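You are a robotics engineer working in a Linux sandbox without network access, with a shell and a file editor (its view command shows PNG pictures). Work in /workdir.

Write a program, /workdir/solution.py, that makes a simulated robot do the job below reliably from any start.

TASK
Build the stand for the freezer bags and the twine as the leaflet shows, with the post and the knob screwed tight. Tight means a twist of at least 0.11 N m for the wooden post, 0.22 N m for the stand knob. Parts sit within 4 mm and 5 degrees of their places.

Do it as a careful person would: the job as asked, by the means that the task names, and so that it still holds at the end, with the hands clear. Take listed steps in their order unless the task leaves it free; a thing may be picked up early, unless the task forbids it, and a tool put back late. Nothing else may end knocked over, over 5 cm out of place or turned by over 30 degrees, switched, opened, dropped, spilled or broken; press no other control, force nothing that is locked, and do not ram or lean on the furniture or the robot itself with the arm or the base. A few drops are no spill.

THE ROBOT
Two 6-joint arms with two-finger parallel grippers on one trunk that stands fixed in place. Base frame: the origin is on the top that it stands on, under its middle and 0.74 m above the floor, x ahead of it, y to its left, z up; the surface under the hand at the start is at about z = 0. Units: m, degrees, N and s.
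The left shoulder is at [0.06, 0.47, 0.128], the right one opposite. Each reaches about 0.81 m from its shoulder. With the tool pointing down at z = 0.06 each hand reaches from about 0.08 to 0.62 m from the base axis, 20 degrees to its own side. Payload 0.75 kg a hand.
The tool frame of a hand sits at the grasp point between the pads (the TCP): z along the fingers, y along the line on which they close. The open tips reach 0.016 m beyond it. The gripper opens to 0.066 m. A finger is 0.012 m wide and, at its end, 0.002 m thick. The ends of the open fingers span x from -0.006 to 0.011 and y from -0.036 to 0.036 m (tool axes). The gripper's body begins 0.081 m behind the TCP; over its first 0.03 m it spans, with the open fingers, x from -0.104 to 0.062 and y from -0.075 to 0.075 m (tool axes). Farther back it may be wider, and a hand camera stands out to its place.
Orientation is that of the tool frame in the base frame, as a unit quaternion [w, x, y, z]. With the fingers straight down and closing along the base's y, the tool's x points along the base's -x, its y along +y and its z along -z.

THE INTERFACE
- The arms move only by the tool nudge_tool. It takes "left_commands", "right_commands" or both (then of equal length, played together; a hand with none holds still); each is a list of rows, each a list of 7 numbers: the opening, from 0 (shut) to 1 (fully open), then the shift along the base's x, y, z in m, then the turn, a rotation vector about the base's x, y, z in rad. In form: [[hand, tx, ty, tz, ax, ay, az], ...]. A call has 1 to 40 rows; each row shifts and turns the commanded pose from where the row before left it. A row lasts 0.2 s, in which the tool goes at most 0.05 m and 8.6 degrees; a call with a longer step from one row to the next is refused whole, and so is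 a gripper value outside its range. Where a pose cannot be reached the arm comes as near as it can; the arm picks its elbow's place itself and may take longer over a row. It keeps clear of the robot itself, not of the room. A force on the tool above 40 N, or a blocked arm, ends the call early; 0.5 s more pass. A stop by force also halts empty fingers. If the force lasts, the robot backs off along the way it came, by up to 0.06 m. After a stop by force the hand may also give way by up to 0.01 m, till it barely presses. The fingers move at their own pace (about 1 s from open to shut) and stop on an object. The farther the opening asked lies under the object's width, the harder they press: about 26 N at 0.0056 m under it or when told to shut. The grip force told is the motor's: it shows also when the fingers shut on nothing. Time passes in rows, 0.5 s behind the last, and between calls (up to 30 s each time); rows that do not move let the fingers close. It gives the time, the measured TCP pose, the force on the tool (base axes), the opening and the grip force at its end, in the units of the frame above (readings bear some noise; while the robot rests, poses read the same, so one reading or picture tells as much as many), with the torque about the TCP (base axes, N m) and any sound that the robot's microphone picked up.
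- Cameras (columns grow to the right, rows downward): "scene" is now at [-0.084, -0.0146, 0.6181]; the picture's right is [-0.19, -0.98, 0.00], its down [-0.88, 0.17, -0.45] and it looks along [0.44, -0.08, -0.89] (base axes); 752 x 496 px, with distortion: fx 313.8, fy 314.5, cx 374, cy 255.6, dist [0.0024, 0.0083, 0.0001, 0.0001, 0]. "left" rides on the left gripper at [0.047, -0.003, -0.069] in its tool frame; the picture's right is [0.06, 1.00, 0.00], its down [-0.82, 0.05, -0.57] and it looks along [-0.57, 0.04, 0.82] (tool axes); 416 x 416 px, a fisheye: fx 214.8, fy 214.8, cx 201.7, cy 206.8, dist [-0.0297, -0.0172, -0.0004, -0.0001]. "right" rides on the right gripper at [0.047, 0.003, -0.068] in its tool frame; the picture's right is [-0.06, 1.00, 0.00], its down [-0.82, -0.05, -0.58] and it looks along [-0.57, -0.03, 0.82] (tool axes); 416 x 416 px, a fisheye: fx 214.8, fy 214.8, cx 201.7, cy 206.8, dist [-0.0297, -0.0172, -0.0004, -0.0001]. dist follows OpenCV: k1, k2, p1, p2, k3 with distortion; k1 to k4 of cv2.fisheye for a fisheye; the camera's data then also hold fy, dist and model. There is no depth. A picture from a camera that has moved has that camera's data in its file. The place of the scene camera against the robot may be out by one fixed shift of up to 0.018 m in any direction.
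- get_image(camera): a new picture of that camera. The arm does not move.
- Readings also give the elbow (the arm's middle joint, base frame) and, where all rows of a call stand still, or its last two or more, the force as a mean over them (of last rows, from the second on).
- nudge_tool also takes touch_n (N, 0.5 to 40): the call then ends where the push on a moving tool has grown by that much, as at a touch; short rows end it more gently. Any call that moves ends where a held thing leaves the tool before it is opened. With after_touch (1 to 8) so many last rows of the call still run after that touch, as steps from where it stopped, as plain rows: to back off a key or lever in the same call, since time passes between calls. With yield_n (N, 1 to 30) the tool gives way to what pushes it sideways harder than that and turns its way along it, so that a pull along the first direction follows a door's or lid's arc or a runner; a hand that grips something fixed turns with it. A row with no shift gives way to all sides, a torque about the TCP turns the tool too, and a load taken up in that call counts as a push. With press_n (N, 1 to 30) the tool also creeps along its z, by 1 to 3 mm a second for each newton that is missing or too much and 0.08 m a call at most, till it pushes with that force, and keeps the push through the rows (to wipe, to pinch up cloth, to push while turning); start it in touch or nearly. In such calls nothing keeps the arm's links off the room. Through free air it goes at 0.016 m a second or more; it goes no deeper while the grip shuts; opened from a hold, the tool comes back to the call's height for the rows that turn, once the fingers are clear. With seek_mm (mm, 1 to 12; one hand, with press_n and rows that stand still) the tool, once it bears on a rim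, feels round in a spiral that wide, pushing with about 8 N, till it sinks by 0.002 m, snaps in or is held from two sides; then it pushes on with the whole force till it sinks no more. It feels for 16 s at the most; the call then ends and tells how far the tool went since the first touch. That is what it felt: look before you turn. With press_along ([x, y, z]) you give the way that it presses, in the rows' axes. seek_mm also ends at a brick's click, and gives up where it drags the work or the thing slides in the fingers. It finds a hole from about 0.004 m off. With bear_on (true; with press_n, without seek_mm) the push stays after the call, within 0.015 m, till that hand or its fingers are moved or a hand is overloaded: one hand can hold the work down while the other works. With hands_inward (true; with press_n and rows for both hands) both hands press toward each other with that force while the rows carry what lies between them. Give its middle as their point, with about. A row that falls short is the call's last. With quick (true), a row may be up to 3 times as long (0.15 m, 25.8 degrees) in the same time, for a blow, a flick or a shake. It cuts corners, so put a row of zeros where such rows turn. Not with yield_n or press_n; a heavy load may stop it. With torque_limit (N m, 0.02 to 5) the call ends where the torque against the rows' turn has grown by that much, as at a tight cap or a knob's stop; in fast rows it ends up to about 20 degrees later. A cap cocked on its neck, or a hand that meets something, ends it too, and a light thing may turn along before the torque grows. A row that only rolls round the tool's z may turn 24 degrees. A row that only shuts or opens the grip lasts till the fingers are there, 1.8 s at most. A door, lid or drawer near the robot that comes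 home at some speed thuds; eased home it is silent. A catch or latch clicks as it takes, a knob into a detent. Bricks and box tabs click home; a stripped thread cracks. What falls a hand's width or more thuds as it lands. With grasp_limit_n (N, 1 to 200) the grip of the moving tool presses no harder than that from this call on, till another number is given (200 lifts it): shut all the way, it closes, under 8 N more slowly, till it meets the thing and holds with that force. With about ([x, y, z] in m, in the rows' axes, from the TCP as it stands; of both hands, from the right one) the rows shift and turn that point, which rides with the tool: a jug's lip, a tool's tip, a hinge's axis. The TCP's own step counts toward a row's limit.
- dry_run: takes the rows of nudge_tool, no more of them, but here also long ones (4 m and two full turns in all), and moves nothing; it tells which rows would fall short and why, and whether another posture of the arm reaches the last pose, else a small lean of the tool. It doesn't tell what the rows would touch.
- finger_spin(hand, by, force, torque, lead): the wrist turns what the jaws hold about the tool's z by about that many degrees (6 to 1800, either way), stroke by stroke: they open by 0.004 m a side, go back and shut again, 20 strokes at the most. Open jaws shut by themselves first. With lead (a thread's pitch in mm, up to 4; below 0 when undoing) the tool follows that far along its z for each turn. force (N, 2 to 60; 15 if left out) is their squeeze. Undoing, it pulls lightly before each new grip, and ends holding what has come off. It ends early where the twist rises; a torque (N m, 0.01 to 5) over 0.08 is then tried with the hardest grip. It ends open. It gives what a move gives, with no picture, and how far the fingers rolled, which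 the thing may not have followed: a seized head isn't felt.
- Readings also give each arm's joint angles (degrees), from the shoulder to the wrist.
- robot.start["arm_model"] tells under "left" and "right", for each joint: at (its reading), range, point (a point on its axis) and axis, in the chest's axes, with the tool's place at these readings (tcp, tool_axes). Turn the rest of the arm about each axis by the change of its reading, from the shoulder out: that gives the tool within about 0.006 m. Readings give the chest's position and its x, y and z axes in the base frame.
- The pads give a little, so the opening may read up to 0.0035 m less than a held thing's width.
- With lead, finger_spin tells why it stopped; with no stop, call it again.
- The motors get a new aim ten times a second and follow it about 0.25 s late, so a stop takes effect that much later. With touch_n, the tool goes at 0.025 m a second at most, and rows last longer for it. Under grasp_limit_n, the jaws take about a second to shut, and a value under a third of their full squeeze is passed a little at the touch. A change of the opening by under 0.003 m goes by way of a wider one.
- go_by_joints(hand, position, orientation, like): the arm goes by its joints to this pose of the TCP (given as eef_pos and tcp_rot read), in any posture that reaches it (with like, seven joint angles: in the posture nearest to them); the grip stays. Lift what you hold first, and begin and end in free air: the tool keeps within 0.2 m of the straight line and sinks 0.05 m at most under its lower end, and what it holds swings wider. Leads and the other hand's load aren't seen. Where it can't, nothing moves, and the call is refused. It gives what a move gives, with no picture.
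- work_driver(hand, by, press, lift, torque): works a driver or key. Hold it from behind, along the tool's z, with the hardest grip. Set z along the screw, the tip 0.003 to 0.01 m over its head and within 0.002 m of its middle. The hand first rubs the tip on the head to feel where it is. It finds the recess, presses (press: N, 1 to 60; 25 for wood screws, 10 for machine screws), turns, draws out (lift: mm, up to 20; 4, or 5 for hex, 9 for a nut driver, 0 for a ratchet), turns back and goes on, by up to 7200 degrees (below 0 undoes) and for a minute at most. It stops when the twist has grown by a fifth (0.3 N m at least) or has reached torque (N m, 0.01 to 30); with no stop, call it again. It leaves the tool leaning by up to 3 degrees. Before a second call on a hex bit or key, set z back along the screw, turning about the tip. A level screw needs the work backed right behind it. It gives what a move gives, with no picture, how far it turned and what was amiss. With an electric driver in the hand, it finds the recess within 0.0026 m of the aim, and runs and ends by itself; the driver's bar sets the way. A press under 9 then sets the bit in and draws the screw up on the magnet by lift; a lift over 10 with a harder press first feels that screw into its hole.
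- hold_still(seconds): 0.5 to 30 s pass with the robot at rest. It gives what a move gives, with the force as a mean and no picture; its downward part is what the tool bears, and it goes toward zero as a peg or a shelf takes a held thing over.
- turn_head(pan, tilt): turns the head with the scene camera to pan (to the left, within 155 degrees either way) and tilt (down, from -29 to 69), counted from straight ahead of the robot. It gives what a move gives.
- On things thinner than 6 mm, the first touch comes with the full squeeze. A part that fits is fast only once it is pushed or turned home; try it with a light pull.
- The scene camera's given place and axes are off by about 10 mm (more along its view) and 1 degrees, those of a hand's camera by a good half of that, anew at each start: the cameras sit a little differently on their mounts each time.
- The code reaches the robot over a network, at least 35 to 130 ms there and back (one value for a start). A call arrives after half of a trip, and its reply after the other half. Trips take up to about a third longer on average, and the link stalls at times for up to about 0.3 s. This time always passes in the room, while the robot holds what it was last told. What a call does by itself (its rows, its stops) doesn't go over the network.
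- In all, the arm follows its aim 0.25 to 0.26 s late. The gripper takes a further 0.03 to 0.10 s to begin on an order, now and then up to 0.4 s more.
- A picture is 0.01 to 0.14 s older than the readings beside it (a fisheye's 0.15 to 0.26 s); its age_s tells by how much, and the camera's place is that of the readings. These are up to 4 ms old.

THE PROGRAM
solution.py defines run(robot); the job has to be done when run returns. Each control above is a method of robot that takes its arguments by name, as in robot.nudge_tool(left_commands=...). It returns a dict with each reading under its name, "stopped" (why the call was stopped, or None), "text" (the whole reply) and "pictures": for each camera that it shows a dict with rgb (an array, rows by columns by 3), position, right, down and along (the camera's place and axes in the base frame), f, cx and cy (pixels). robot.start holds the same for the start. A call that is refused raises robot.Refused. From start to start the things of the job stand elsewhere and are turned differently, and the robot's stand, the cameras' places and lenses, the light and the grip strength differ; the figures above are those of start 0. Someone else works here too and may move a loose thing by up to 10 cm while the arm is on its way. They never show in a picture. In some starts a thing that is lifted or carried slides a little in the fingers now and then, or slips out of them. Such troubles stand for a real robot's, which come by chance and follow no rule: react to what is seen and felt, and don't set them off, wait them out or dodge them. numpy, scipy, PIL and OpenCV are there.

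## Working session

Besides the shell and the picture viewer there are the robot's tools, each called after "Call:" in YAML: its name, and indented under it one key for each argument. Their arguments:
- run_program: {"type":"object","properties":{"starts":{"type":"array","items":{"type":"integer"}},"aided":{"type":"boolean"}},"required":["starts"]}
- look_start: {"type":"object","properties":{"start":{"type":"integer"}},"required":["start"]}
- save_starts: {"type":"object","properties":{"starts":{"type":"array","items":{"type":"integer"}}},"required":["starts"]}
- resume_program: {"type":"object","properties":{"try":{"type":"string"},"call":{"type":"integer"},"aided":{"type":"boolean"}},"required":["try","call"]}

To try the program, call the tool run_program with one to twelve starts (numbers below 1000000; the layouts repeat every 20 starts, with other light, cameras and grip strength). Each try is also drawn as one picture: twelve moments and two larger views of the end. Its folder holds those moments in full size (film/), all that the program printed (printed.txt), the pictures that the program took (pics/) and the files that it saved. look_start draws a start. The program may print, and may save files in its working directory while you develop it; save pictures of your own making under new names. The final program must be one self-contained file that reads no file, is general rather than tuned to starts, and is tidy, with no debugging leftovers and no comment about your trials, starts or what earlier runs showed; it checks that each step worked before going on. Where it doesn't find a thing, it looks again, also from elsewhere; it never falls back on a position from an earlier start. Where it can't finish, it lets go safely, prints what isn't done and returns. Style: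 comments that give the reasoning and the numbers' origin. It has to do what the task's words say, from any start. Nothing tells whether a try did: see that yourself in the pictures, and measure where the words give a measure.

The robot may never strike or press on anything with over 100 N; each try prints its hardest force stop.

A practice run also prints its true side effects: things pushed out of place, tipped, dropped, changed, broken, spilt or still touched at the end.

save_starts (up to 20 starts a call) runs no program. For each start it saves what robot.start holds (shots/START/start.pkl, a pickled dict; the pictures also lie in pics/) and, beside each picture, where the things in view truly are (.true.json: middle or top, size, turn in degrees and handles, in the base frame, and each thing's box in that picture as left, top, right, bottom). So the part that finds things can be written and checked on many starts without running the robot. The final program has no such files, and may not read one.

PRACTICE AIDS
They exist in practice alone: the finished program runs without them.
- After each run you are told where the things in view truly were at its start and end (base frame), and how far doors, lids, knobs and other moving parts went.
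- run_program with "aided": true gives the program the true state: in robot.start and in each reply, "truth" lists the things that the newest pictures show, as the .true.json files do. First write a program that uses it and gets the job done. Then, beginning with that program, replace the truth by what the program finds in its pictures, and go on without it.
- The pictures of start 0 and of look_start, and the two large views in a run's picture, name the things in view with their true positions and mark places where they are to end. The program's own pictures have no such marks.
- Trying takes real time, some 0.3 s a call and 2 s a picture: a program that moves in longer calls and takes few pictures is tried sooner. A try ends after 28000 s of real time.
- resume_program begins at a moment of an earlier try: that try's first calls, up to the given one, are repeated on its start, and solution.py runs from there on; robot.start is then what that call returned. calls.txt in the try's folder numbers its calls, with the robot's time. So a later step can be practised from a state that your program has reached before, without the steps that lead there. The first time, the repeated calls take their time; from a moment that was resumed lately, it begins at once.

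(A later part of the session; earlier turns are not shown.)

```bash
cd /workdir && cat src/40_find.py src/50_robot.py
```

```text
# ---------------------------------------------------------------- what is on the table

# Where things are looked for: as far as either arm reaches.
TABLE = np.array([[-0.2, -0.6], [0.62, 0.6]])
# The robot's own fixtures: the camera's pole, which leans back, and the arms' pedestals.
TRUNK = Balls([[0, 0, 0, 0.055]] + [[-z / 3, 0, z, 0.028] for z in np.arange(0.04, 0.45, 0.03)]
              + [[x, y, z, radius] for y in (-0.47, 0.47)
                 for x, z, radius in ((0.06, -0.01, 0.115), (0.06, 0.12, 0.07), (-0.09, 0, 0.08))])


class Item(Thing):
    """A named thing on the table; its pose is None while that isn't known.

    marks are pairs of a colour and points in its frame that show that colour from any side.
    rests are the ways in which it can rest on the table, headings (degrees) how it may be turned."""

    def __init__(self, name, shape, marks, rests=(np.eye(4),), headings=(0, 360)):
        super().__init__(shape, None)
        self.name, self.marks, self.rests, self.headings = name, marks, rests, headings

    def upright(self, T):
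        """Whether it is a round thing on end, whose heading can't be seen and doesn't matter."""
        return isinstance(self.shape, Round) and abs(T[2, 2]) > 0.9


class Seat:
    """Where a part belongs, in the base's frame.

    mouth is the height at which its foot meets the stud, socket or rod, and play about how far
    it may end off that one's middle. A threaded part at first stands higher by thread, and is
    tight at the torque."""

    def __init__(self, x, z, mouth, play=0.0007, thread=0.0, torque=None):
        self.pose, self.mouth, self.play, self.thread, self.torque = pose([x, 0, z]), mouth, play, thread, torque

    @property
    def entry(self):
        """How far the part goes down from the mouth without being turned."""
        return self.mouth - self.pose[2, 3] - self.thread


class Part(Item):
    """An item that goes onto the stand. holds are the heights over its foot at which to grip it."""

    def __init__(self, name, shape, marks, seat, holds, rests=(np.eye(4),)):
        super().__init__(name, shape, marks, rests)
        self.seat, self.holds = seat, holds
        # The turns that leave it looking the same.
        self.twins = spin(Z, np.arange(0, 360, 15 if isinstance(shape, Round) else 180) * DEG)
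        # 7 mm on either side is twice what the hand strays on its way down.
        self.opening = min(shape.width + 0.014, FULL_OPENING)


def along_axis(*heights):
    return np.outer(heights, Z)


class World:
    """What is known of the things on the table."""

    def __init__(self):
        marble, stud = Thing(MARBLE, pose(Z * (BASE_TOP - MARBLE.height))), Thing(STUD, pose())
        self.stand = Item("marble base", Group([marble], [stud]), [
            (WHITE, grid([-0.03, 0.03, -0.09, 0.09], [0, -0.035, 0.035], [BASE_TOP]))], headings=(0, 180))
        leaflet = Item("leaflet", LEAFLET, [
            (WHITE, apply(BOARD, grid([0, -0.1, 0.1, -0.18, 0.18], [-0.135, -0.01], [Tray.FLOOR])))],
            headings=(-126, -50))
        self.post_tray = Item("post tray", POST_TRAY, [
            (GREEN, grid([0, -0.07, 0.07], [-0.03, -0.07], [Tray.FLOOR])),
            (GREY, grid([-0.078, -0.03, 0.025, 0.078], [0.035], [0.025]))])
        refill_tray = Item("refill tray", REFILL_TRAY, [
            (BEIGE, grid([0, -0.08, 0.08], [0.01, 0.07], [Tray.FLOOR])),
            (WOOD, grid([-0.04, 0.04], [-0.05], [BAR_TOP + YOKE.height]))])
        self.trays = [self.post_tray, refill_tray]

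        shoulder, tip = BASE_TOP + POST.body, SOCKET_FLOOR + ROD.height
        self.post = Part("post", POST, [(WOOD, along_axis(0.08, 0.05, 0.065, 0.095, 0.11, 0.125))],
                         Seat(0, BASE_TOP, STUD.height, thread=0.005, torque=0.11), [0.122, 0.1])
        self.rods = [Part("rod", ROD, [(STEEL, along_axis(0.09, 0.06, 0.12, 0.15))],
                          Seat(x, SOCKET_FLOOR, BASE_TOP), [0.125, 0.145]) for x in (-SOCKET_X, SOCKET_X)]
        self.roll = Part("bag roll", ROLL, [(BLUE, along_axis(0.09, 0.075, 0.1, 0.002))],
                         Seat(SOCKET_X, BASE_TOP, tip, play=0.002), [0.1, 0.08])
        self.spool = Part("twine spool", SPOOL, [(TWINE, along_axis(0.06, 0.01, 0.025, 0.04, 0.075))],
                          Seat(-SOCKET_X, BASE_TOP, tip, play=0.002), [0.082, 0.06])
        self.yoke = Part("yoke", YOKE, [(WOOD, grid([0.02, -0.02, 0.045, -0.045], [-0.008, 0.008], [YOKE.height]))],
                         Seat(0, shoulder, BASE_TOP + POST.height), [0.005], [pose(Z * (BAR_TOP - Tray.FLOOR))])
        self.knob = Part("knob", KNOB, [(BLACK, grid([0, -0.008, 0.008], [0, -0.008, 0.008], [KNOB.height / 2]))],
                         Seat(0, shoulder + YOKE.height, BASE_TOP + POST.height, thread=0.008, torque=0.22), [0.012])
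        # In the leaflet's order.
        self.parts = [self.post, *self.rods, self.roll, self.spool, self.yoke, self.knob]
        # In the order in which they are looked for: tall things first, since they hide others.
        self.items = [self.stand, self.roll, *self.trays, leaflet, self.post, *self.rods,
                      self.spool, self.yoke, self.knob]

    def things(self, *without):
        return [item for item in self.items if item.pose is not None and item not in without]

    def distance(self, points, *without):
        """From points to the nearest thing, the robot's trunk or the table."""
        return np.min([points[..., 2], TRUNK.distance(points)]
                      + [thing.distance(points) for thing in self.things(*without)], 0)

    def has_room(self, part, T):
        """Whether a part could be there without being inside another thing."""
        return self.distance(apply(T, part.shape.balls()[:, :3]), part, *self.trays).min() > 0

    def racked(self, part):
        """The pose that the post or a rod has in the rack; None for the other things."""
        users = [self.post, *self.rods]
        if part in users and self.post_tray.pose is not None:
            return pose(apply(self.post_tray.pose, RACK_PLACES[users.index(part)]))
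        return None

    def ground(self, places, item):
        """The height of what the item would rest on at these places."""
        heights = np.zeros(np.shape(places)[:-1])
        for tray in self.trays if isinstance(item, Part) else ():
            if tray.pose is not None:
                heights = np.maximum(heights, Tray.FLOOR * (tray.distance(places * FLAT) < 0))
        return heights

    def goal(self, part):
        """The pose in which a part is let go of on the stand."""
        return shifted(self.stand.pose @ part.seat.pose, Z * part.seat.thread)

    def attach(self, part):
        """From now on the part belongs to the stand. Those without play also show where that is."""
        self.items.remove(part)
        group = self.stand.shape
        (group.outlined if part is self.post else group.others).append(Thing(part.shape, part.seat.pose))


class Finder:
    """Looks for one item in one view."""

    def __init__(self, view, item, world):
        self.view, self.item, self.world = view, item, world
        self.maps = [view.likeness(colour) for colour, _ in item.marks]

    def tint(self, poses, screens=()):
        """How well the colours suit each pose. The first mark must; the others only add to it."""
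        result = 1
        for index, (likeness, (_, points)) in enumerate(zip(self.maps, self.item.marks)):
            points = apply(poses, points)
            pixels = self.view.project(points)
            seen = self.view.shows(pixels)
            if screens:
                seen &= in_sight(self.view.eye, points, screens)
            share = np.sum(sample(likeness, pixels) * seen, -1) / np.maximum(seen.sum(-1), 0.3 * seen.shape[-1])
            result = result * (0.6 + 0.4 * share if index else share)
        return result

    def check(self, guess):
        """Fits the outline from a guess a few pixels off. Gives a score (0 to 1) and the pose."""
        anchor, screens = apply(guess, self.item.marks[0][1].mean(0)), self.world.things(self.item)
        covariance = doubt([0.006, 0.006, 0.0002], 0.5 * DEG if self.item.upright(guess) else [DEG, DEG, 5 * DEG])
        fit = Fit(self.view, self.item.shape, guess, covariance, anchor, screens)
        # The tilt only makes up for the camera's error; the thing itself rests as it did.
        return fit.support * self.tint(fit.pose, screens), moved(guess, fit.step * [1, 1, 0, 0, 0, 1], anchor)

    def candidates(self, rest, area):
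        """Poses on a grid over the area at which the colours are about right."""
        view, item, anchor = self.view, self.item, apply(rest, self.item.marks[0][1][0])
        # Three pixels apart; the large things, whose marks are wide, get by with five.
        pitch = (3 if isinstance(item, Part) else 5) * norm(view.eye - np.r_[area.mean(0), anchor[2]]) / view.focal[0]
        places = grid(*[np.arange(*span, pitch) for span in area.T], [anchor[2]])
        places[:, 2] += self.world.ground(places, item)
        pixels = view.project(places)
        near = sample(cv2.dilate(self.maps[0], np.ones((7, 7))), pixels) * view.shows(pixels) > 0.5
        turns = spin(Z, np.arange(*item.headings, 360 if item.upright(rest) else 6) * DEG) @ shifted(rest, -anchor)
        poses = shifted(turns, places[near, None]).reshape(-1, 4, 4)
        return poses, self.tint(poses)

    def sweep(self, area):
        """The best score and pose in the area, over all the ways in which the item can rest."""
        found = [(0, None)]
        for rest in self.item.rests:
            poses, merit = self.candidates(rest, area)
            if not len(poses):
                continue
            best = np.argsort(-merit)[:np.clip(np.sum(merit >= 0.45 * merit.max()), 1, 12000)]
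            poses, merit = poses[best], np.sqrt(np.maximum(merit[best], 0))
            # Poses that are seen from about the same side share one outline.
            eyes = apply(inv(poses), [self.view.eye])[:, 0]
            sides = np.round(unit(eyes) * 5) @ [1, 16, 256]
            for side in np.unique(sides):
                outline = self.item.shape.outline(eyes[sides == side].mean(0))
                outlines = placed(poses[sides == side], outline[::1 + len(outline) // 50])
                merit[sides == side] *= edge_merit(self.view, outlines, 3)
            ends = apply(poses, np.vstack([0 * X, X, Z]) * 0.05)
            for _ in range(8):
                best = merit.argmax()
                score, T = self.check(poses[best])
                if not isinstance(self.item, Part) or self.world.has_room(self.item, T):
                    found.append((score, T))
                merit[norm(ends - ends[best]).max(1) < 0.015] = -1
        return max(found, key=first)

    def find(self):
        """The score and the pose: where the item was, or else anywhere on the table."""
        guesses = [T for T in (self.item.pose, self.world.racked(self.item)) if T is not None]
        best = max([(0, None), *map(self.check, guesses)], key=first)
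        elsewhere = self.sweep(TABLE) if best[0] < 0.6 else best
        return elsewhere if elsewhere[0] > best[0] + 0.15 else best


# ---------------------------------------------------------------- the robot


class Trouble(Exception):
    """A step did not work out."""


class Link:
    """The robot's controls, and its newest readings."""

    def __init__(self, robot):
        self.robot, self.reading = robot, robot.start

    def call(self, control, **arguments):
        try:
            reply = getattr(self.robot, control)(**arguments)
        except self.robot.Refused as refusal:
            raise Trouble(f"the robot refused {control}: {refusal}") from refusal
        if "left_eef_pos" in reply:
            self.reading = reply
        return reply

    def picture(self, camera):
        # A picture is up to 0.26 s old, so the camera has to have been at rest for that long.
        self.call("hold_still", seconds=0.5)
        return View(self.call("get_image", camera=camera)["pictures"][camera])


class Arm:
    """One arm. Its poses are true ones: the readings, corrected by what its camera has shown."""

    # The motors' readings are off by an angle at each joint (most at the wrist) and a shift.
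    SPREAD = np.r_[np.array([1, 0.5, 0.3, 3, 1.8, 1.8]) * DEG, 0.006, 0.004, 0.003]

    def __init__(self, link, side):
        self.link, self.side = link, side
        self.mount = MOUNTS[side]
        self.error = np.zeros(9)
        self.trim = np.eye(4)  # what the last sight of the base showed beyond that error
        self.command = self.read
        self.opening = min(self.width, FULL_OPENING)
        self.load = self.grip = None  # the part in the hand, and its pose in the tool frame

    @property
    def read(self):
        quaternion = np.roll(self.link.reading[self.side + "_tcp_rot"], -1)
        return pose(self.link.reading[self.side + "_eef_pos"], Rotation.from_quat(quaternion).as_matrix())

    @property
    def angles(self):
        return joints(self.side, self.read)

    @property
    def width(self):
        return self.link.reading[self.side + "_grip_width"]

    @property
    def twist(self):
        """The torque with which the tool turns what it holds clockwise."""
        return -np.dot(self.link.reading[self.side + "_wrist_torque"], self.read[:3, 2])

    @property
    def tool(self):
        return self.frames(self.angles)[-1] @ self.trim

    def frames(self, q):
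        return shifted(np.array(chain(self.side, q + self.error[:6])), self.error[6:])

    def motors(self, tool):
        """The joint readings at which the tool truly has this pose."""
        return joints(self.side, shifted(tool @ inv(self.trim), -self.error[6:])) - self.error[:6]

    def bearing(self, point):
        return heading(point - SHOULDERS[self.side])

    def balls(self, q, width, loaded=True, links=(2,)):
        """Spheres that cover the hand, its load and the forearm (link 2) at joint readings q."""
        frames, finger = self.frames(q), FINGER_BALLS + [0, width / 2, 0, 0]
        sets = [(frames[5], np.vstack([finger, finger * [1, -1, 1, 1], HAND_BALLS]))]
        sets += [(frames[index], LINK_BALLS) for index in links]
        if loaded and self.load:
            sets.append((frames[5] @ self.grip, self.load.shape.balls()))
        return (np.concatenate([apply(T, rows[:, :3]) for T, rows in sets], -2),
                np.concatenate([rows[:, 3] for _, rows in sets]))

    def sensitivity(self, pivot):
        """How the camera's pose, as a step about the pivot, changes with the error."""
        frames = self.frames(self.angles)
        axes, points = np.einsum("nij,nj->ni", frames[:, :3, :3], JOINT_AXES), frames[:, :3, 3]
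        return np.block([[np.cross(axes, pivot - points).T, np.eye(3)], [axes.T, np.zeros((3, 3))]])

    def look(self):
        view = self.link.picture(self.side)
        view.pose = self.tool @ self.mount
        Fingers(self.width).hide(view, self.tool)
        return view

    def play(self, commands):
        """Runs commanded poses as rows."""
        for start in range(0, len(commands), 40):
            rows, last = [], self.command
            for command in commands[start:start + 40]:
                rows.append([self.opening / FULL_OPENING, *gap(last, command, last[:3, 3]).tolist()])
                last = command
            reply = self.link.call("nudge_tool", **{self.side + "_commands": rows})
            stopped = reply["stopped"] or "".join(key for key in reply if "out of reach" in key)
            self.command = self.read if stopped else last
            if stopped:
                raise Trouble(f"the {self.side} arm stopped: {stopped}")

    def anchor(self):
        """Sets the command outright. Rows only change it, and after a stop it is known but roughly."""
        self.command = shifted(self.read, Z * 0.006)  # the tool hangs about that far under it
        self.link.call("go_by_joints", hand=self.side, position=self.command[:3, 3].tolist(),
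                       orientation=list(self.link.reading[self.side + "_tcp_rot"]))

    def slack(self, q):
        """How far each joint's command has to lead for it to turn backward, and forward.

        As measured in slow moves: shoulder and elbow are lifted against a friction that grows
        with the hand's overhang, and come down almost by themselves."""
        places = self.frames(q)[:, :3, 3]
        overhangs = norm((places[4:].mean(0) - places[1:3]) * FLAT)
        return (-np.r_[0.1, [3.6, 2.9] * overhangs, 0.1, 0.15, 0.1] * DEG,
                np.r_[0.1, -0.7 * overhangs, 0.1, 0.15, 0.1] * DEG)

    def drive(self, q, pace):
        """Takes all joints' commands evenly to q, by at most pace (m) and 7.5 degrees a row."""
        ends = joints(self.side, self.command), q
        way = forward(self.side, np.linspace(*ends, 11))
        steps = np.array([gap(a, b, a[:3, 3]) for a, b in zip(way, way[1:])])
        count = int(10 * max(norm(steps[:, :3]).max() / pace, norm(steps[:, 3:]).max() / (7.5 * DEG))) + 1
        self.play(forward(self.side, np.linspace(*ends, count + 1)[1:]))

    def swing_to(self, q):
        """A long move through free air, to the joint readings q."""
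        self.drive(q + np.where(q < self.angles, *self.slack(q)), 0.025)

    def creep(self, step, pivot):
        """A short move (see moved). A joint that has to turn about gets its whole lead at once."""
        q, goal = self.angles, self.motors(moved(self.tool, step, pivot))
        lead, (backward, onward) = joints(self.side, self.command) - q, self.slack(q)
        self.drive(goal + np.where(goal < q, np.minimum(lead, backward), np.maximum(lead, onward)), 0.007)

    def relax(self):
        """Takes off whatever the tool pushes with."""
        self.drive(self.angles + np.mean(self.slack(self.angles), 0), 0.007)

    def settle(self, tool, point=(0, 0, 0), within=0.001):
        """Edges sideways till a point of the tool frame is in line with where it has to go."""
        for _ in range(8):
            pivot = apply(self.tool, point)
            step = gap(self.tool, tool, pivot) * [1, 1, 0, 1, 1, 1]
            if norm(step[:3]) < within and norm(step[3:]) < 0.4 * DEG + 4 * within:
                break
            self.creep(0.8 * step, pivot)

    def glide(self, tool, point=(0, 0, 0)):
        """Goes straight up or down to a pose, steering a point of the tool frame.

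        Friction shows as up to 5 N on the way down, so 8 N mean that something bears the tool.
        Then, or if the tool does not follow, the push is taken off and the result is False."""
        way = np.sign(apply(tool, point)[2] - apply(self.tool, point)[2])
        gone = behind = borne = 0
        while behind < 0.015 and borne < 8:
            pivot = apply(self.tool, point)
            step = gap(self.tool, tool, pivot)
            left = way * step[2]
            if left < 0.001:
                return True
            # Short strides at the start, and at the end of a way down.
            stride = min(np.clip(gone / 2 if way > 0 else min(gone, left / 2), 0.003, 0.012), max(left, 0.002))
            self.creep(np.r_[0.7 * step[:2], way * stride, 0.7 * step[3:]], pivot)
            went = way * (apply(self.tool, point)[2] - pivot[2])
            gone, behind = gone + went, 0 if went > 0.5 * stride else behind + min(stride - went, stride)
            borne = self.link.reading[self.side + "_force"][2] if way < 0 else 0
        self.relax()
        return False

    def roll_to(self, angle, pace=20 * DEG):
        """Rolls the wrist alone, to a reading of its joint."""
        change = angle - joints(self.side, self.command)[5]
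        self.play(self.command @ spin(Z, np.linspace(0, change, int(abs(change) / pace) + 2)[1:]))

    def jaws(self, opening):
        if abs(opening - self.opening) > 0.001:
            self.opening = float(opening)
            self.play([self.command] * 3)


class Head:
    """The scene camera. Its error is a shift, and a turn about its own axes."""

    SPREAD = np.r_[[0.013] * 3, [1 * DEG] * 3]

    def __init__(self, link):
        self.link = link
        self.error = np.zeros(6)
        self.read = self.mount = self.trim = np.eye(4)

    @property
    def tool(self):
        return shifted(self.read @ pose(axes=rot(self.error[3:])), self.error[:3])

    def sensitivity(self, pivot):
        axes = self.read[:3, :3]
        return np.block([[np.eye(3), np.cross(axes.T, pivot - self.read[:3, 3]).T], [np.zeros((3, 3)), axes]])

    def look(self, pan, arms):
        # Tilted by 66 degrees it shows the table from the leaflet to behind the shoulders.
        if norm(np.subtract(self.link.reading["head pan, tilt"], [pan, 66])) > 1:
            self.link.call("turn_head", pan=pan, tilt=66)
        view = self.link.picture("scene")
        self.read = view.pose
        view.pose = self.tool
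        view.cover(TRUNK.rows)
        for arm in arms:
            view.cover(np.column_stack(arm.balls(arm.angles, arm.width, links=(1, 2))))
        return view


class Bearings:
    """A Kalman filter over the stand's place and the errors of all three cameras.

    The base is large, sharp-edged and level, so each sight of it says where a camera truly is."""

    def __init__(self, stand, cameras):
        self.stand = stand
        self.covariance = np.diag(np.concatenate([np.zeros(3)] + [c.SPREAD for c in cameras]) ** 2)
        ends = 3 + np.cumsum([len(c.SPREAD) for c in cameras])
        self.slots = {c: slice(end - len(c.SPREAD), end) for c, end in zip(cameras, ends)}

    def sight(self, camera, view, screens, drifts=(0.0003, 0.015)):
        """Takes in a view of the stand and corrects the view's pose. False if it isn't there.

        The stand is loose; it is allowed the first of the drifts (m) that explains the view."""
        trim, camera.trim = camera.trim, np.eye(4)
        view.pose = camera.tool @ camera.mount
        pivot = self.stand.foot.copy()
        H = np.zeros((6, len(self.covariance)))
        H[[0, 1, 5], [0, 1, 2]] = 1
        H[:, self.slots[camera]] = -camera.sensitivity(pivot)
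        # What the error model leaves over: 0.7 mm and 0.25 degrees at the tool.
        lever = np.eye(6)
        lever[:3, 3:] = np.cross(np.eye(3), pivot - camera.tool[:3, 3]).T
        jitter = lever @ doubt(0.0007, 0.25 * DEG) @ lever.T
        for drift in drifts:
            covariance = self.covariance.copy()
            covariance[:3, :3] += np.diag([drift, drift, 2 * drift / MARBLE.length]) ** 2
            expected = H @ covariance @ H.T + jitter
            fit = search(view, self.stand.shape, self.stand.pose, expected, screens)
            noise = inv(fit.information + 1e-3 * fit.prior)
            measured, weight = noise @ (fit.information + fit.prior) @ fit.step, inv(expected + noise)
            # 28 is the chi-square that six degrees of freedom pass once in 10000.
            if fit.support > 0.6 and fit.count > 35 and (measured @ weight @ measured < 28 or drift == drifts[-1]):
                break
        else:
            camera.trim = trim
            view.pose = camera.tool @ camera.mount
            return False
        gain = covariance @ H.T @ weight
        change, self.covariance = gain @ measured, covariance - gain @ H @ covariance
        self.stand.pose = moved(self.stand.pose, H[:, :3] @ change[:3], pivot)
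        for other, slot in self.slots.items():
            other.error += change[slot]
        camera.trim = inv(camera.tool) @ self.stand.pose @ inv(fit.pose) @ view.pose @ inv(camera.mount)
        view.pose = camera.tool @ camera.mount
        return True
```

```bash
cd /workdir && cat src/60_plan.py src/70_skills.py
```

```text
# ---------------------------------------------------------------- keeping clear

# A part waits this far over the stud, socket or rod that it is to go onto.
HOVER = 0.016
# About how far the hand goes when a joint turns by one radian.
LEVERS = np.array([0.5, 0.5, 0.4, 0.2, 0.25, 0.1])


def grasps(part):
    """Tool poses in a part's frame that close across it, and a cost for each.

    Fingers straight along the part hold it best. Leaned, the hand reaches further and higher.
    Drawn back, the fingertips stay off what a low part rests on."""
    backs = [0] if part.shape.height > 0.05 else [0.009, 0.012]
    # Leaned the other way, the camera would look along a tall part and not see its foot.
    leans = [0, 0.3, 0.55, 0.8, 1.05] + ([] if part.shape.height > 0.05 else [-0.3, -0.55, -0.8])
    choices = grid(range(len(part.holds)), range(len(backs)), leans)
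    poses = [pose(Z * part.holds[int(hold)], aimed(0, lean, 0)) @ pose(-Z * backs[int(back)])
             for hold, back, lean in choices]
    return np.array(poses), choices[:, 0] + 3 * choices[:, 1] + 5 * choices[:, 2] ** 2


def rise_over(part, T, tools):
    """How far the open hand has to go up from a grasp till its tips are well over the part."""
    balls = part.shape.balls()
    return np.max(apply(T, balls[:, :3])[:, 2] + balls[:, 3]) + FINGERTIP + 0.014 - tools[..., 2, 3]


def rise_out(part):
    """How far a part is lifted from where it stood: out of the rack, or over a tray's rim."""
    return 0.06 if part.shape in (POST, ROD) else 0.04


class Planner:
    """Finds poses and paths for one arm that keep clear of the things on the table."""

    def __init__(self, arm, world):
        self.arm, self.world = arm, world

    def room(self, q, width, loaded=True):
        """The clearance of each of the arm's spheres at joint readings q."""
        centres, radii = self.arm.balls(q, width, loaded)
        return self.world.distance(centres) - radii

    def costs(self, tools, rises, opening, target=None):
        """How awkward it is to come straight down to each tool pose; infinite where it can't be done."""
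        heights = np.broadcast_to(rises, tools.shape[:-2])[..., None] * np.linspace(0, 1, 5)
        q = self.arm.motors(shifted(tools[..., None, :, :], heights[..., None] * Z))
        ease = np.minimum(q - JOINT_LOW, JOINT_HIGH - q).min((-1, -2))
        able = (ease > 0) & (np.abs(np.diff(q, axis=-2)).max((-1, -2)) < 30 * DEG)
        q = q[able][:, ::2]
        centres, radii = self.arm.balls(q, opening, loaded=False)
        room = np.minimum(self.world.distance(centres), target.distance(centres) if target else 1).min(-2) - radii
        # Each close pass counts, and so do nearness to a joint's limit and a twisted wrist.
        cost = (np.exp(-room / 0.005).sum(-1) + 2 * np.exp(-ease[able] / (8 * DEG))
                + np.abs(q[:, 0, [3, 5]]) @ [0.5, 0.1])
        result = np.full(able.shape, np.inf)
        result[able] = np.where(room.min(-1) > 0.001, cost, np.inf)
        return result

    def handle(self, part, T, holds, lift):
        """For each grasp, the least cost of the hand at the part in pose T, and its tool pose."""
        tools = T @ part.twins @ holds[:, None]
        cost = self.costs(tools, np.maximum(lift, rise_over(part, T, tools)), part.opening, Thing(part.shape, T))
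        best = np.arange(len(holds)), cost.argmin(1)
        return cost[best], tools[best]

    def seating(self, part, holds):
        """The same for the part on the stand."""
        goal = self.world.goal(part)
        return self.handle(part, goal, holds, part.seat.mouth + HOVER - goal[2, 3])

    def route(self, tool):
        """Joint readings that lead to a tool pose by straight pieces in joint space.

        The shortest path through random postures is tested, and what is blocked struck out,
        till one is clear. The clearance asked for tapers off toward ends that have less."""
        ends, width = np.array([self.arm.angles, self.arm.motors(tool)]), self.arm.width
        at_ends = self.room(ends, width).min(-1)

        def clear(a, b, clearance):
            q = np.linspace(a, b, int(np.abs(b - a) @ LEVERS / 0.012) + 2)
            needed = np.min(at_ends - 0.003 + 0.1 * norm((q[:, None] - ends) * LEVERS), 1)
            return np.all(self.room(q, width).min(-1) > np.minimum(needed, clearance))

        random = np.random.default_rng(0)
        # On its way the hand strays by up to 12 mm, and things are known to about 10 mm.
        for clearance, count in ((0.035, 150), (0.02, 400), (0.01, 400)):
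            nodes = ends[0] + np.clip(random.uniform(-0.3, 1.3, (count, 1)), 0, 1) * (ends[1] - ends[0])
            # Mostly raised at the shoulder, with the wrist keeping the hand's lean.
            change = random.uniform([-0.5, -1, -0.6, 0, -0.3, -0.5], [0.5, 0.1, 0.8, 0, 0.3, 0.5], (count, 6))
            change[:, 4] -= change[:, 1] + change[:, 2]
            nodes = np.clip(nodes + random.uniform(0.1, 1, (count, 1)) * change, JOINT_LOW, JOINT_HIGH)
            nodes = np.vstack([ends, nodes[self.room(nodes, width).min(-1) > clearance]])
            lengths = norm((nodes[:, None] - nodes) * LEVERS) + 0.03
            for _ in range(300):
                onward = dijkstra(lengths, indices=1, return_predecessors=True)[1]
                path = [0]
                while onward[path[-1]] >= 0:
                    path.append(onward[path[-1]])
                blocked = [(a, b) for a, b in zip(path, path[1:]) if not clear(nodes[a], nodes[b], clearance)]
                if not blocked:
                    break
                for a, b in blocked:
                    lengths[a, b] = lengths[b, a] = 0
            if path[-1] == 1 and not blocked:
                return nodes[path[1:]]
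        raise Trouble(f"no clear way for the {self.arm.side} arm")


# ---------------------------------------------------------------- one hand's work

# The wrist rolls this far to either side in a stroke; further on its motor nears the forearm.
STROKE = 145 * DEG
PITCH = 0.00125  # of the studs' M8 thread


class Worker:
    """Takes, seats and screws parts with one arm, checking each move with that hand's camera."""

    def __init__(self, arm, world, bearings):
        self.arm, self.world, self.bearings = arm, world, bearings
        self.planner = Planner(arm, world)
        # Out of the scene camera's way and of the other arm's, and above all parts.
        self.home = pose([0.28, np.sign(SHOULDERS[arm.side][1]) * 0.42, 0.28], DOWN)
        self.way_out = None  # while the hand is down among things: the height at which it is free

    def rise(self, height):
        """Straight up. A load is steered by its foot, which would jam in the rack otherwise."""
        arm = self.arm
        tool, point = shifted(arm.tool, Z * height), arm.grip[:3, 3] if arm.load else 0 * Z
        if not any(arm.glide(tool, point) for _ in range(3)):
            raise Trouble(f"the {arm.side} hand is caught")

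    def leave(self):
        height, self.way_out = self.way_out, None
        if height is not None and height > self.arm.tool[2, 3]:
            self.rise(height - self.arm.tool[2, 3])

    def travel(self, tool):
        self.leave()
        self.arm.trim = np.eye(4)
        for q in self.planner.route(tool):
            self.arm.swing_to(q)

    def withdraw(self):
        if norm(gap(self.arm.tool, self.home, self.home[:3, 3]) * [1, 1, 1, 0.2, 0.2, 0.2]) > 0.03:
            self.travel(self.home)
            self.arm.anchor()

    def look_out(self, inward):
        """A view from high over the table, with the arm turned inward by an angle."""
        shoulder = SHOULDERS[self.arm.side]
        bearing = -np.sign(shoulder[1]) * inward
        self.arm.jaws(FULL_OPENING)
        self.travel(pose(shoulder * FLAT + rot(Z * bearing) @ [0.34, 0, 0.27], aimed(bearing, -0.2, 0)))
        view = self.arm.look()
        self.withdraw()
        return view

    def find_camera(self, start_view):
        """Finds the camera's place on the hand in two pictures, and trusts the clearer one."""
        self.arm.jaws(FULL_OPENING)
        views = start_view, self.arm.link.picture(self.arm.side)
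        self.arm.mount = max((find_mount(view, self.arm.side, self.arm.width) for view in views), key=first)[1]

    def calibrate(self):
        """Looks at the base with the wrist rolled three ways, which tells the joints' errors apart."""
        arm, centre = self.arm, self.world.stand.foot
        outward = unit((centre - SHOULDERS[arm.side]) * FLAT)
        for height, roll in ((0.18, -90), (0.18, 90), (0.18, 0), (0.11, 0)):
            back, up = grid(np.arange(0, 0.2, 0.02), np.arange(0, 0.1, 0.02)).T
            tools = pose(centre - np.outer(back, outward) + np.outer(height + up, Z),
                         aimed(arm.bearing(centre), 0, roll * DEG))
            # Not calibrated yet, the hand may be 3 cm from where it is read.
            cramped = self.planner.room(arm.motors(tools), arm.width).min(-1) < 0.04
            self.travel(tools[np.argmin(self.planner.costs(tools, 0.02, arm.width) + 20 * (back + up) + 9 * cramped)])
            self.sight(arm.look())

    def sight(self, view, needed=True):
        """Finds the stand in a view of this hand's camera."""
        arm = self.arm
        load = [Thing(arm.load.shape, arm.tool @ arm.grip)] if arm.load else []
        if not self.bearings.sight(arm, view, self.world.things(self.world.stand) + load) and needed:
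            raise Trouble("the base is not where it was")

    def spot(self, view, part, shifts, tilt=DEG):
        """Finds a part close to where it is thought to be."""
        turns = [tilt, tilt, 0 if part.upright(part.pose) else 3 * DEG]
        fit = search(view, part.shape, part.pose, doubt(shifts, turns), self.world.things(part),
                     apply(part.pose, Z * part.shape.height / 2))
        part.pose = fit.pose if fit.support > 0.5 else None
        if part.pose is None:
            raise Trouble(f"the {part.name} is not where it was")

    def holds(self, width):
        # The pads give, so the opening reads up to 3.5 mm less than the width.
        return width - 0.0045 < self.arm.width < width + 0.002

    def see_load(self, view):
        """Finds how the part sits in the fingers. Flat pads only let it slide and turn between them."""
        arm, part = self.arm, self.arm.load
        if not self.holds(part.shape.width):
            raise Trouble(f"the {part.name} has slipped")
        T, fits = arm.tool @ arm.grip, []
        for slide in (0.001, 0.008):
            shape, covariance = part.shape, doubt([slide, 0.0007, slide], [DEG, 20 * slide, DEG], arm.tool[:3, :3])
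            if shape is ROD:
                shape, covariance = ROD_POINT, doubt([0.0005, 0.0005, slide], 0, T[:3, :3])
            fits.append(search(view, shape, T, covariance, pivot=arm.tool[:3, 3]))
        fit = fits[int(fits[1].support > fits[0].support + 0.15)]
        if fit.support < 0.45:
            raise Trouble(f"the {part.name} does not show in the fingers")
        arm.grip = inv(arm.tool) @ fit.pose

    def see_foot(self, view):
        """Finds how a rod leans in the fingers, from what its foot hides of the socket under it."""
        arm = self.arm
        disc = grid(*[np.arange(-0.014, 0.0141, 0.0008)] * 2, [BASE_TOP - SOCKET_FLOOR])
        socket, disc = norm(disc[:, :2]) < 0.008, apply(self.world.goal(arm.load), disc)
        blue = sample(view.rgb, view.project(disc))[:, 2]
        # Brass and bore have about 20 % of the marble's blue, the rod 60 %.
        bare = np.clip((0.4 - blue[socket] / np.percentile(blue[~socket], 70)) / 0.15, -1, 1)
        tilts = grid(np.arange(-1.5, 1.6, 0.15), np.arange(-8, 8.1, 0.15), [0]) * DEG
        grips = pose(axes=Rotation.from_rotvec(tilts).as_matrix()) @ arm.grip
        # In each rod's own frame: how near each ray comes to the axis, above the foot.
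        points, eye = apply(inv(arm.tool @ grips), disc[socket]), apply(inv(arm.tool @ grips), [view.eye])
        rays = points - eye
        nearest = -np.sum(eye * rays * FLAT, -1) / norm(rays * FLAT) ** 2
        passes = norm((eye + rays * np.minimum(nearest, -eye[..., 2] / rays[..., 2])[..., None]) * FLAT)
        merit = np.mean(bare * np.clip((passes - ROD.radius) / 0.0005, -1, 1), 1)
        arm.grip = grips[np.argmax(merit - norm(tilts / DEG * [0.03, 0.01, 0]))]

    def reach(self, tool, part):
        """Lowers the open hand round a part. If the fingertips touch down a little early, they back off."""
        arm = self.arm
        arm.settle(tool, within=0.003)
        if not arm.glide(tool):
            if (arm.tool - tool)[2, 3] > 0.004:
                raise Trouble(f"the fingers met something at the {part.name}")
            self.rise(0.002)

    def take(self, part, tool):
        """Picks a part up. It looks from above and again before closing, in case it was moved."""
        arm, grasp = self.arm, inv(part.pose) @ tool
        arm.jaws(FULL_OPENING)
        self.travel(shifted(tool, Z * rise_over(part, part.pose, tool)))
        self.spot(arm.look(), part, [0.008, 0.008, 0.002])
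        self.way_out = arm.tool[2, 3]
        arm.jaws(part.opening)
        self.reach(shifted(part.pose @ grasp, Z * 0.008), part)
        self.spot(arm.look(), part, [0.0015, 0.0015, 0.001], 0.5 * DEG)
        self.reach(part.pose @ grasp, part)
        arm.settle(part.pose @ grasp)
        arm.load, arm.grip, part.pose = part, inv(arm.tool) @ part.pose, None
        arm.jaws(0)
        if not self.holds(part.shape.width):
            raise Trouble(f"the fingers missed the {part.name}")
        self.way_out = arm.tool[2, 3] + rise_out(part)
        self.leave()

    def let_go(self):
        arm, part = self.arm, self.arm.load
        part.pose, arm.load = arm.tool @ arm.grip, None
        self.way_out = arm.tool[2, 3] + rise_over(part, part.pose, arm.tool)
        arm.jaws(part.opening)
        self.leave()

    def aim(self):
        """The tool pose nearest to the present one that has the load at its goal."""
        arm, part = self.arm, self.arm.load
        goal = self.world.goal(part)
        turn = heading((inv(goal) @ arm.tool @ arm.grip)[:3, 0])
        return goal @ spin(Z, turn if part.upright(goal) else np.round(turn / np.pi) * np.pi) @ inv(arm.grip)

    def showing(self, view, tool):
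        """How much of the stand's outline would show from a tool pose, past the load and the fingers in view."""
        arm, stand = self.arm, self.world.stand
        view.pose = tool @ arm.mount
        points = apply(stand.pose, stand.shape.outline(apply(inv(stand.pose), view.eye))[:, 0])
        screens = [Thing(arm.load.shape, tool @ arm.grip), *self.world.things(stand)]
        return np.sum(in_sight(view.eye, points[view.shows(view.project(points))], screens))

    def approach(self):
        """Brings the load near its seat, to where the stand shows well and a slide on the way does no harm."""
        arm, part = self.arm, self.arm.load
        view = arm.look()
        self.see_load(view)
        (cost,), (tool,) = self.planner.seating(part, inv(arm.grip)[None])
        if cost == np.inf:
            raise Trouble(f"the {part.name} can't be seated as it is held")
        asides, balls = grid(*[np.linspace(-0.09, 0.09, 5)] * 2, [0, 0.025]), part.shape.balls()
        tools = shifted(tool, asides + Z * (part.seat.entry + HOVER))
        room = self.world.distance(apply(shifted(tools, -0.025 * Z) @ arm.grip, balls[:, :3])) - balls[:, 3]
        costs = self.planner.costs(tools, 0.01, arm.width) + 30 * norm(asides) + 20 * (room.min(1) < 0.005)
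        for k in np.flatnonzero(costs < np.inf):
            costs[k] += 600 / (self.showing(view, tools[k]) + 1)
        self.travel(tools[costs.argmin()])
        view = arm.look()
        self.see_load(view)
        self.sight(view)

    def line_up(self):
        """Holds the load over its seat, and looks again until that changes nothing."""
        arm, part = self.arm, self.arm.load
        for _ in range(5):
            tool, foot = shifted(self.aim(), Z * (part.seat.entry + HOVER)), arm.grip[:3, 3]
            arm.glide(shifted(arm.tool, Z * max(gap(arm.tool, tool, apply(arm.tool, foot))[2], 0)))
            arm.settle(tool, foot, 0.002)
            arm.glide(tool, foot)
            view = arm.look()
            self.see_load(view)
            self.sight(view, needed=part.seat.mouth < 0.1)
            if part.shape is ROD:
                self.see_foot(view)
            if norm(gap(tool, self.aim(), apply(tool, foot))[:2]) < 0.0015:
                break

    def seat(self):
        """Puts the load onto its stud, socket or rod, as far down as it goes by itself."""
        arm, part = self.arm, self.arm.load
        self.approach()
        # Should it bear on the rim, it is tried again a little to each side.
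        for offset in np.vstack([0 * X, 0 * X, X, -X, Y, -Y]) * 0.0015:
            self.line_up()
            tool, foot = shifted(self.aim(), offset), arm.grip[:3, 3]
            self.way_out = arm.tool[2, 3]
            arm.glide(shifted(tool, Z * (part.seat.entry + 0.003)), foot)
            arm.settle(tool, foot, 0.0007)
            arm.glide(tool, foot)
            # The part may have stayed behind and slid in the fingers.
            self.see_load(arm.look())
            if (arm.tool @ arm.grip - self.world.goal(part))[2, 3] < min(part.seat.entry / 2, 0.006):
                return self.let_go()
            self.leave()
        raise Trouble(f"the {part.name} does not go down")

    def inspect(self, part):
        """Looks at a part on the stand, and tells how far it is from its seat, in the base's frame."""
        view = self.arm.look()
        self.sight(view)
        part.pose = self.world.goal(part)
        self.spot(view, part, [part.seat.play, part.seat.play, 0.002], 0.3 * DEG)
        middle = Z * part.shape.height / 2
        return apply(inv(self.world.stand.pose @ part.seat.pose) @ part.pose, middle) - middle

    def screw_pose(self, part, T):
        """The tool upright on a part's axis, at the start of a stroke."""
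        hold = apply(T, Z * max(part.holds[0], FINGERTIP + 0.006))
        return pose(hold, aimed(self.arm.bearing(hold), 0, -STROKE))

    def screwing(self, part):
        """What it costs this hand (see Planner.costs) to screw a part on the stand."""
        goal = self.world.goal(part)
        tools = self.screw_pose(part, goal)[None]
        return self.planner.costs(tools, rise_over(part, goal, tools), part.opening)[0]

    def draw_base(self, shift):
        """Slides the base along the table by its stud. At 1.4 kg it is too heavy to lift."""
        arm, stand = self.arm, self.world.stand
        goal = stand.foot + shift
        # The fingertips stay 4 mm over the marble.
        tools = pose(stand.foot + Z * (BASE_TOP + 0.008), [aimed(arm.bearing(goal), lean, 0) for lean in (0, 0.2, 0.4)])
        tools = tools @ pose(-Z * (FINGERTIP - 0.004))
        grasp = inv(stand.pose) @ tools[self.planner.costs(tools, 0.04, 0.03).argmin()]
        arm.jaws(0.03)
        self.travel(shifted(stand.pose @ grasp, Z * 0.04))
        self.sight(arm.look())
        self.way_out = arm.tool[2, 3]
        arm.glide(stand.pose @ grasp)
        arm.settle(stand.pose @ grasp)
        arm.jaws(0)
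        if not self.holds(0.008):
            raise Trouble("the fingers missed the base's stud")
        offset = stand.foot - arm.tool[:3, 3]
        # The soft arm has to be led by some 30 mm before the base follows.
        for _ in range(int((norm(shift) + 0.05) / 0.008)):
            left = (goal - offset - arm.tool[:3, 3]) * FLAT
            if left @ unit(shift) < 0.004:
                break
            arm.play([shifted(arm.command, share * unit(left)) for share in (0.004, 0.008)])
        arm.relax()
        stand.pose = shifted(stand.pose, (arm.tool[:3, 3] + offset - stand.foot) * FLAT)
        arm.jaws(0.03)
        self.way_out += 0.03
        self.leave()
        self.sight(arm.look())

    def screw(self, part):
        """Screws a part down, stroke by stroke, till it is tight.

        The stand tips under a few newtons at this height, so the hand is centred by eye for
        each stroke, and lifts off the part while it rolls back."""
        arm = self.arm
        tool = self.screw_pose(part, part.pose)
        arm.jaws(part.opening)
        self.travel(shifted(tool, Z * rise_over(part, part.pose, tool)))
        self.way_out = arm.tool[2, 3]
        for _ in range(int(part.seat.thread / PITCH * np.pi / STROKE) + 4):
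            self.inspect(part)
            tool = self.screw_pose(part, part.pose)
            self.reach(tool, part)
            arm.settle(tool, within=0.0005)
            arm.jaws(0)
            if not self.holds(part.shape.width):
                raise Trouble(f"the fingers missed the {part.name}")
            tight = self.turn(part)
            part.pose = shifted(part.pose, Z * (self.world.goal(part)[2, 3] - part.foot[2]))
            arm.jaws(part.opening)
            if tight:
                return self.leave()
            self.rise(0.012)
            arm.roll_to(-STROKE)
        raise Trouble(f"the {part.name} does not get tight")

    def turn(self, part):
        """One stroke, in small steps near the thread's end. True if the part is tight."""
        arm, seat, twists = self.arm, part.seat, []
        angle = joints(arm.side, arm.command)[5]
        while angle < STROKE - DEG:
            step = min(max(2 * np.pi * seat.thread / PITCH - 50 * DEG, 8 * DEG), STROKE - angle)
            angle += step
            arm.roll_to(angle, 10 * DEG)
            seat.thread = max(seat.thread - PITCH * step / (2 * np.pi), 0)
            twists.append(arm.twist)
            if np.sum(np.array(twists) > 0.1) > 9 or twists[-1] > 2.3 * seat.torque:
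                return True
        return False
```

```bash
cd /workdir && cat src/80_job.py; cat ed.py lg.sh show.py tq.sh t11.py t12.py; ls runs | tail -30; ls
```

```text
# ---------------------------------------------------------------- the job


class Job:
    """Builds the stand, step by step as the leaflet shows."""

    def __init__(self, robot):
        self.link, self.world = Link(robot), World()
        self.head, self.arms = Head(self.link), [Arm(self.link, side) for side in SHOULDERS]
        self.bearings = Bearings(self.world.stand, [*self.arms, self.head])
        self.workers = [Worker(arm, self.world, self.bearings) for arm in self.arms]

    def views(self):
        """Further views of the table: with the head turned, and then with each hand."""
        for pan in (-55, 55, -115, 115):
            yield self.head.look(pan, self.arms)
        for inward in (55, 15, 95):
            for worker in self.workers:
                yield worker.look_out(inward * DEG)

    def find_stand(self, view):
        world, stand = self.world, self.world.stand
        if stand.pose is not None and self.bearings.sight(self.head, view, world.things(stand)):
            return
        score, T = Finder(view, stand, world).find()
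        if score < 0.35:
            raise Trouble("the base is nowhere to be seen")
        stand.pose = T
        self.bearings.sight(self.head, view, world.things(stand), [0.03])

    def survey(self, wanted=None):
        """Looks over the table with both hands out of the way, and further if the wanted part is in doubt."""
        world, held = self.world, [arm.load for arm in self.arms]
        for worker in self.workers:
            worker.withdraw()
        view = self.head.look(0, self.arms)
        self.find_stand(view)
        for item in world.items[1:]:
            if item in world.rods:
                item.pose = None if item in held else world.racked(item)
            elif item not in held:
                best, views = Finder(view, item, world).find(), self.views()
                while item is wanted and best[0] < 0.6 and (other := next(views, None)):
                    best = max(best, Finder(other, item, world).find(), key=first)
                if best[0] > (0.35 if item.pose is None else 0.6):
                    item.pose = best[1]
        if wanted and wanted.pose is None and wanted not in held:
            raise Trouble(f"the {wanted.name} is nowhere to be seen")

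    def prepare(self):
        self.survey()
        for worker in self.workers:
            worker.calibrate()
            worker.withdraw()
        # The scene camera's own error is known now, so everything is placed afresh.
        for item in self.world.things(self.world.stand):
            item.pose = None

    def draw_near(self):
        """Slides the base, if need be, by the least that lets a hand stand upright over the knob."""
        world = self.world
        if any(worker.screwing(world.knob) < np.inf for worker in self.workers):
            return
        self.survey()
        corners = apply(world.stand.pose, MARBLE.balls()[:, :3])
        for shift in sorted(grid(*[np.arange(-0.12, 0.121, 0.006)] * 2, [0]), key=norm):
            for worker in self.workers:
                # Upright at the knob's height, a hand reaches 0.51 m from its shoulder.
                if norm((world.stand.foot + shift - SHOULDERS[worker.arm.side]) * FLAT) > 0.5:
                    continue
                room = np.array([thing.distance(corners + np.linspace(0, 1, 9)[:, None, None] * shift).min(1)
                                 for thing in world.things(world.stand)])
                if np.all(room >= np.minimum(room[:, :1], 0.03)):
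                    return worker.draw_base(shift)
        raise Trouble("the base is too far off, and hemmed in")

    def choose_sides(self):
        """The base is the same end for end, so the roll and the spool each get the handier rod."""
        world, costs = self.world, []
        for _ in range(2):
            world.roll.seat, world.spool.seat = world.spool.seat, world.roll.seat
            costs.append(sum(min(self.plan(part)[0], 100) for part in (world.roll, world.spool)
                             if part.pose is not None))
        if costs[0] < costs[1]:
            world.roll.seat, world.spool.seat = world.spool.seat, world.roll.seat

    def plan(self, part):
        """The arm and the grasp that suit both a part's place and its seat best: cost, worker, tool pose."""
        holds, own = grasps(part)
        choices = []
        for worker in self.workers:
            cost, tools = worker.planner.handle(part, part.pose, holds, rise_out(part))
            cost = cost + own + worker.planner.seating(part, holds)[0]
            choices.append((cost.min(), worker, tools[cost.argmin()]))
        return min(choices, key=first)

    def fetch(self, part):
        if part is self.world.roll:
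            self.choose_sides()
        cost, worker, tool = self.plan(part)
        if cost == np.inf:
            raise Trouble(f"no hand can bring the {part.name} to its seat")
        worker.take(part, tool)
        return worker

    def fit(self, part):
        self.survey(part)
        worker = next((worker for worker in self.workers if worker.arm.load is part), None) or self.fetch(part)
        worker.seat()
        if norm((worker.inspect(part) - Z * part.seat.thread) * [1, 1, 0.6]) > 0.0035:
            raise Trouble(f"the {part.name} does not sit right")

    def tighten(self, part):
        worker = min(self.workers, key=lambda worker: norm(part.foot - SHOULDERS[worker.arm.side]))
        for other in self.workers:
            if other is not worker:
                other.withdraw()
        worker.screw(part)
        if norm(worker.inspect(part)) > 0.0035:
            raise Trouble(f"the {part.name} is not right down")

    def attempt(self, step, *arguments):
        for _ in range(2):
            try:
                return step(*arguments)
            except Trouble as trouble:
                print("Trying again, since", trouble)
                self.recover()
        return step(*arguments)

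    def recover(self):
        for worker in self.workers:
            arm = worker.arm
            if arm.load and not worker.holds(arm.load.shape.width):
                arm.load = None
            if not arm.load and arm.opening == 0:
                arm.jaws(min(arm.width + 0.014, FULL_OPENING))
            worker.leave()

    def build(self):
        for worker in self.workers:
            worker.arm.anchor()
            worker.way_out = 0.26
            worker.withdraw()
            worker.find_camera(View(self.link.robot.start["pictures"][worker.arm.side]))
        self.attempt(self.prepare)
        self.attempt(self.draw_near)
        for part in self.world.parts:
            self.attempt(self.fit, part)
            if part.seat.torque:
                self.attempt(self.tighten, part)
            self.world.attach(part)
        for worker in self.workers:
            worker.withdraw()


def run(robot):
    job = Job(robot)
    try:
        job.build()
        print("The stand is built.")
    except Trouble as trouble:
        print("Given up, since", trouble)
import glob
def sub(n,a,b):
    f=glob.glob(f'/workdir/src/{n}*')[0] if str(n)[0].isdigit() else '/workdir/'+n; s=open(f).read()
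    assert s.count(a)==1,(f,s.count(a),a[:70]); open(f,'w').write(s.replace(a,b))
def between(n,a,z,b):
    "replace from the start of a up to (not including) z"
    f=glob.glob(f'/workdir/src/{n}*')[0] if str(n)[0].isdigit() else '/workdir/'+n; s=open(f).read()
    assert s.count(a)==1,(f,s.count(a),a[:70]); i=s.index(a); j=s.index(z,i+1) if z else len(s); open(f,'w').write(s[:i]+b+s[j:])
#!/bin/sh
# lg.sh RUN from to [regex] [width]
awk -v a=$2 -v b=$3 'match($0,/^\[[0-9]+\]/){n=substr($0,2,RLENGTH-2)+0} n>=a&&n<=b' runs/$1/out.txt | grep -E "${4:-.}" | grep -v -E "${6:- tq | route }" | cut -c1-${5:-150}
# show.py RUN scale cols [crop=x0,y0,x1,y1] [raw] tag...   (tag = call number; draws logged fits)
from mont import *
log=load(sys.argv[1]); s=float(sys.argv[2]); cols=int(sys.argv[3]); crop=None; raw=False; ims=[]
for a in sys.argv[4:]:
    if a.startswith('crop='): crop=[int(x) for x in a[5:].split(',')] if a[5:] else None; continue
    if a=='raw': raw=not raw; continue
    if '_' in a: log=load(a); continue
    l=min(log,key=lambda l:abs(int(l['tag'][1:])-int(a))); a=l['tag'][1:]; im=big(l['pic']['rgb'],s)
    for k,f in enumerate([] if raw else l['fits']):
        for u in f['px']: cv2.circle(im,tuple((((u+.5)*s-.5)*16).astype(int).tolist()),14,[(255,0,0),(0,255,0),(255,0,255),(0,255,255),(255,255,0)][k%5],-1,cv2.LINE_AA,4)
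    if crop: c=[int(x*s) for x in crop]; im=im[c[1]:c[3],c[0]:c[2]].copy()
    cv2.putText(im,a,(3,14),0,0.5,(255,255,0),1); ims.append(im)
mont(ims,cols)
for f in runs/$1_*/out.txt; do echo "$f" | cut -c10-16 | tr '\n' ' '; grep -E ' tq | turn |== tight' $f | awk '/tight/{printf "\n  %s:",$4} / tq /{gsub(/[<>]/,"",$5); if($3>0.06) printf " %d/%.0f",$3*100,$5*10; else printf "."} / turn /{printf " |"}'; echo; done
# refit logged searches of a shape with the present model, draw them
from dv import *
import k,sys
def cases(name,runs):
    for run in runs:
        for l in load(run):
            fs=[f for f in l['fits'] if name in f['shape']]
            if fs:
                f=fs[0]; v=View(l['pic']); v.pose=f['view']; v.blind=f['blind'].astype(np.float32); yield run,l,v,f
def crop(v,shape,T,s,size,txt,at=None):
    a=draw(v,[(shape,T)],s); c=((v.project(apply(T,Z*(shape.height if at is None else at)))+.5)*s).astype(int)
    a=np.pad(a,((size,size),(size,size),(0,0))); c=np.clip(c,0,416*s).astype(int)
    a=a[c[1]+size//2:c[1]+size//2+size,c[0]+size//2:c[0]+size//2+size].copy(); cv2.putText(a,txt,(3,14),0,0.5,(255,255,0),1); return a
if __name__=='__main__':
    name=sys.argv[1]; shape=getattr(k,name); s=float(sys.argv[2]); ims=[]; at=None; run=None
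    for a in sys.argv[3:]:
        if '_' in a: C={l['tag'][1:]:(l,v,f) for _,l,v,f in cases(name,[a])}; print(list(C)); continue
        if a.startswith('at='): at=float(a[3:]); continue
        l,v,f=C[a]; fit=search(v,shape,f['guess'],f['cov']*4,(),f['pivot']); print(a,round(f['support'],2),round(fit.support,2),mm(fit.step[:3]),dg(fit.step[3:]))
        ims.append(crop(v,shape,fit.pose,s,380,a,at))
    if ims: mont(ims,3)
from t11 import *
NAMES={'SPOOL':'twine spool','ROLL':'freezer bag roll','POST':'wooden post','ROD':'pointed rod','KNOB':'stand knob'}
def data(name,runs,H):
    out=[]
    for run,l,v,f in cases(name,runs):
        c=apply(f['pose'],Z*H/2); ts=sorted([t for t in l['truth'] or [] if t['name']==NAMES[name]],key=lambda t:norm(c-t['centre']))
        if not ts or f['support']<.42 or ts[0]['tilt']>2: continue
        out.append((v,shifted(f['pose'],Z*(ts[0]['centre'][2]-c[2]))))
    return out
def score(shape,D,H):
    s=[];z=[]
    for v,T in D:
        f=Fit(v,shape,T,doubt([.002,.002,.0005],[DEG,DEG,0]),apply(T,Z*H/2),(),6); s.append(f.merit()); z.append(f.step[2])
    return np.mean(s),np.mean(z)*1e3
def tune(make,p,D,H,steps=(1,.5,.25)):
    p=np.array(p,float); best=score(make(p),D,H); print(len(D),p,best)
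    for st in steps:
        for rep in range(2):
            for i in range(len(p)):
                for sg in (1,-1):
                    while True:
                        q=p.copy(); q[i]+=sg*st; s=score(make(q),D,H) if np.diff(make(q).corners[:,1]).min()>=0 else [0]
                        if s[0]>best[0]+.001: p,best=q,s
                        else: break
        print(p,best)
if __name__=='__main__':
    if sys.argv[1]=='S':
        tune(lambda p:Round((p[0],p[1]),(p[3],p[2]),(p[3],100-p[2]),(p[0],100-p[1]),bore=p[4]),[22,2,5,25,9],data('SPOOL',['023_start1'],.1)[::2],.1)
    else:
        tune(lambda p:Round((p[0],p[1]),(p[3],p[2]),(p[3],130-p[2]),(p[0],130-p[1]),(10,130-p[1]+.01),(9.9,130),bore=p[4],stripes=p[5:]),[21,1,3,23,9,45,80],data('ROLL',['023_start1'],.13),.13)
020_start36
020_start37
020_start38
020_start39
020_start46
021_start10
022_start0
022_start1
022_start2
022_start4
023_start0
023_start1
023_start2
024_start0
024_start1
024_start2
024_start3
024_start6
024_start7
025_start0
025_start2
025_start7
026_start0
026_start2
026_start3
026_start7
027_start0
027_start2
027_start3
027_start7
build.sh
c.py
core0.py
dev.py
dv.py
e.py
e0.py
e1.py
e_full.py
ed.py
exp.py
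k.py
lg.sh
lib.py
mont.py
pics
runs
shots
show.py
solution.py
src
src_old
start0
t1.py
t10.py
t11.py
t12.py
t13.py
t14.py
t15.py
t2.py
t3.py
t3b.py
t4.py
t5.py
t6.py
t7.py
t8.py
t9.py
tq.sh
v
vis0.py
```

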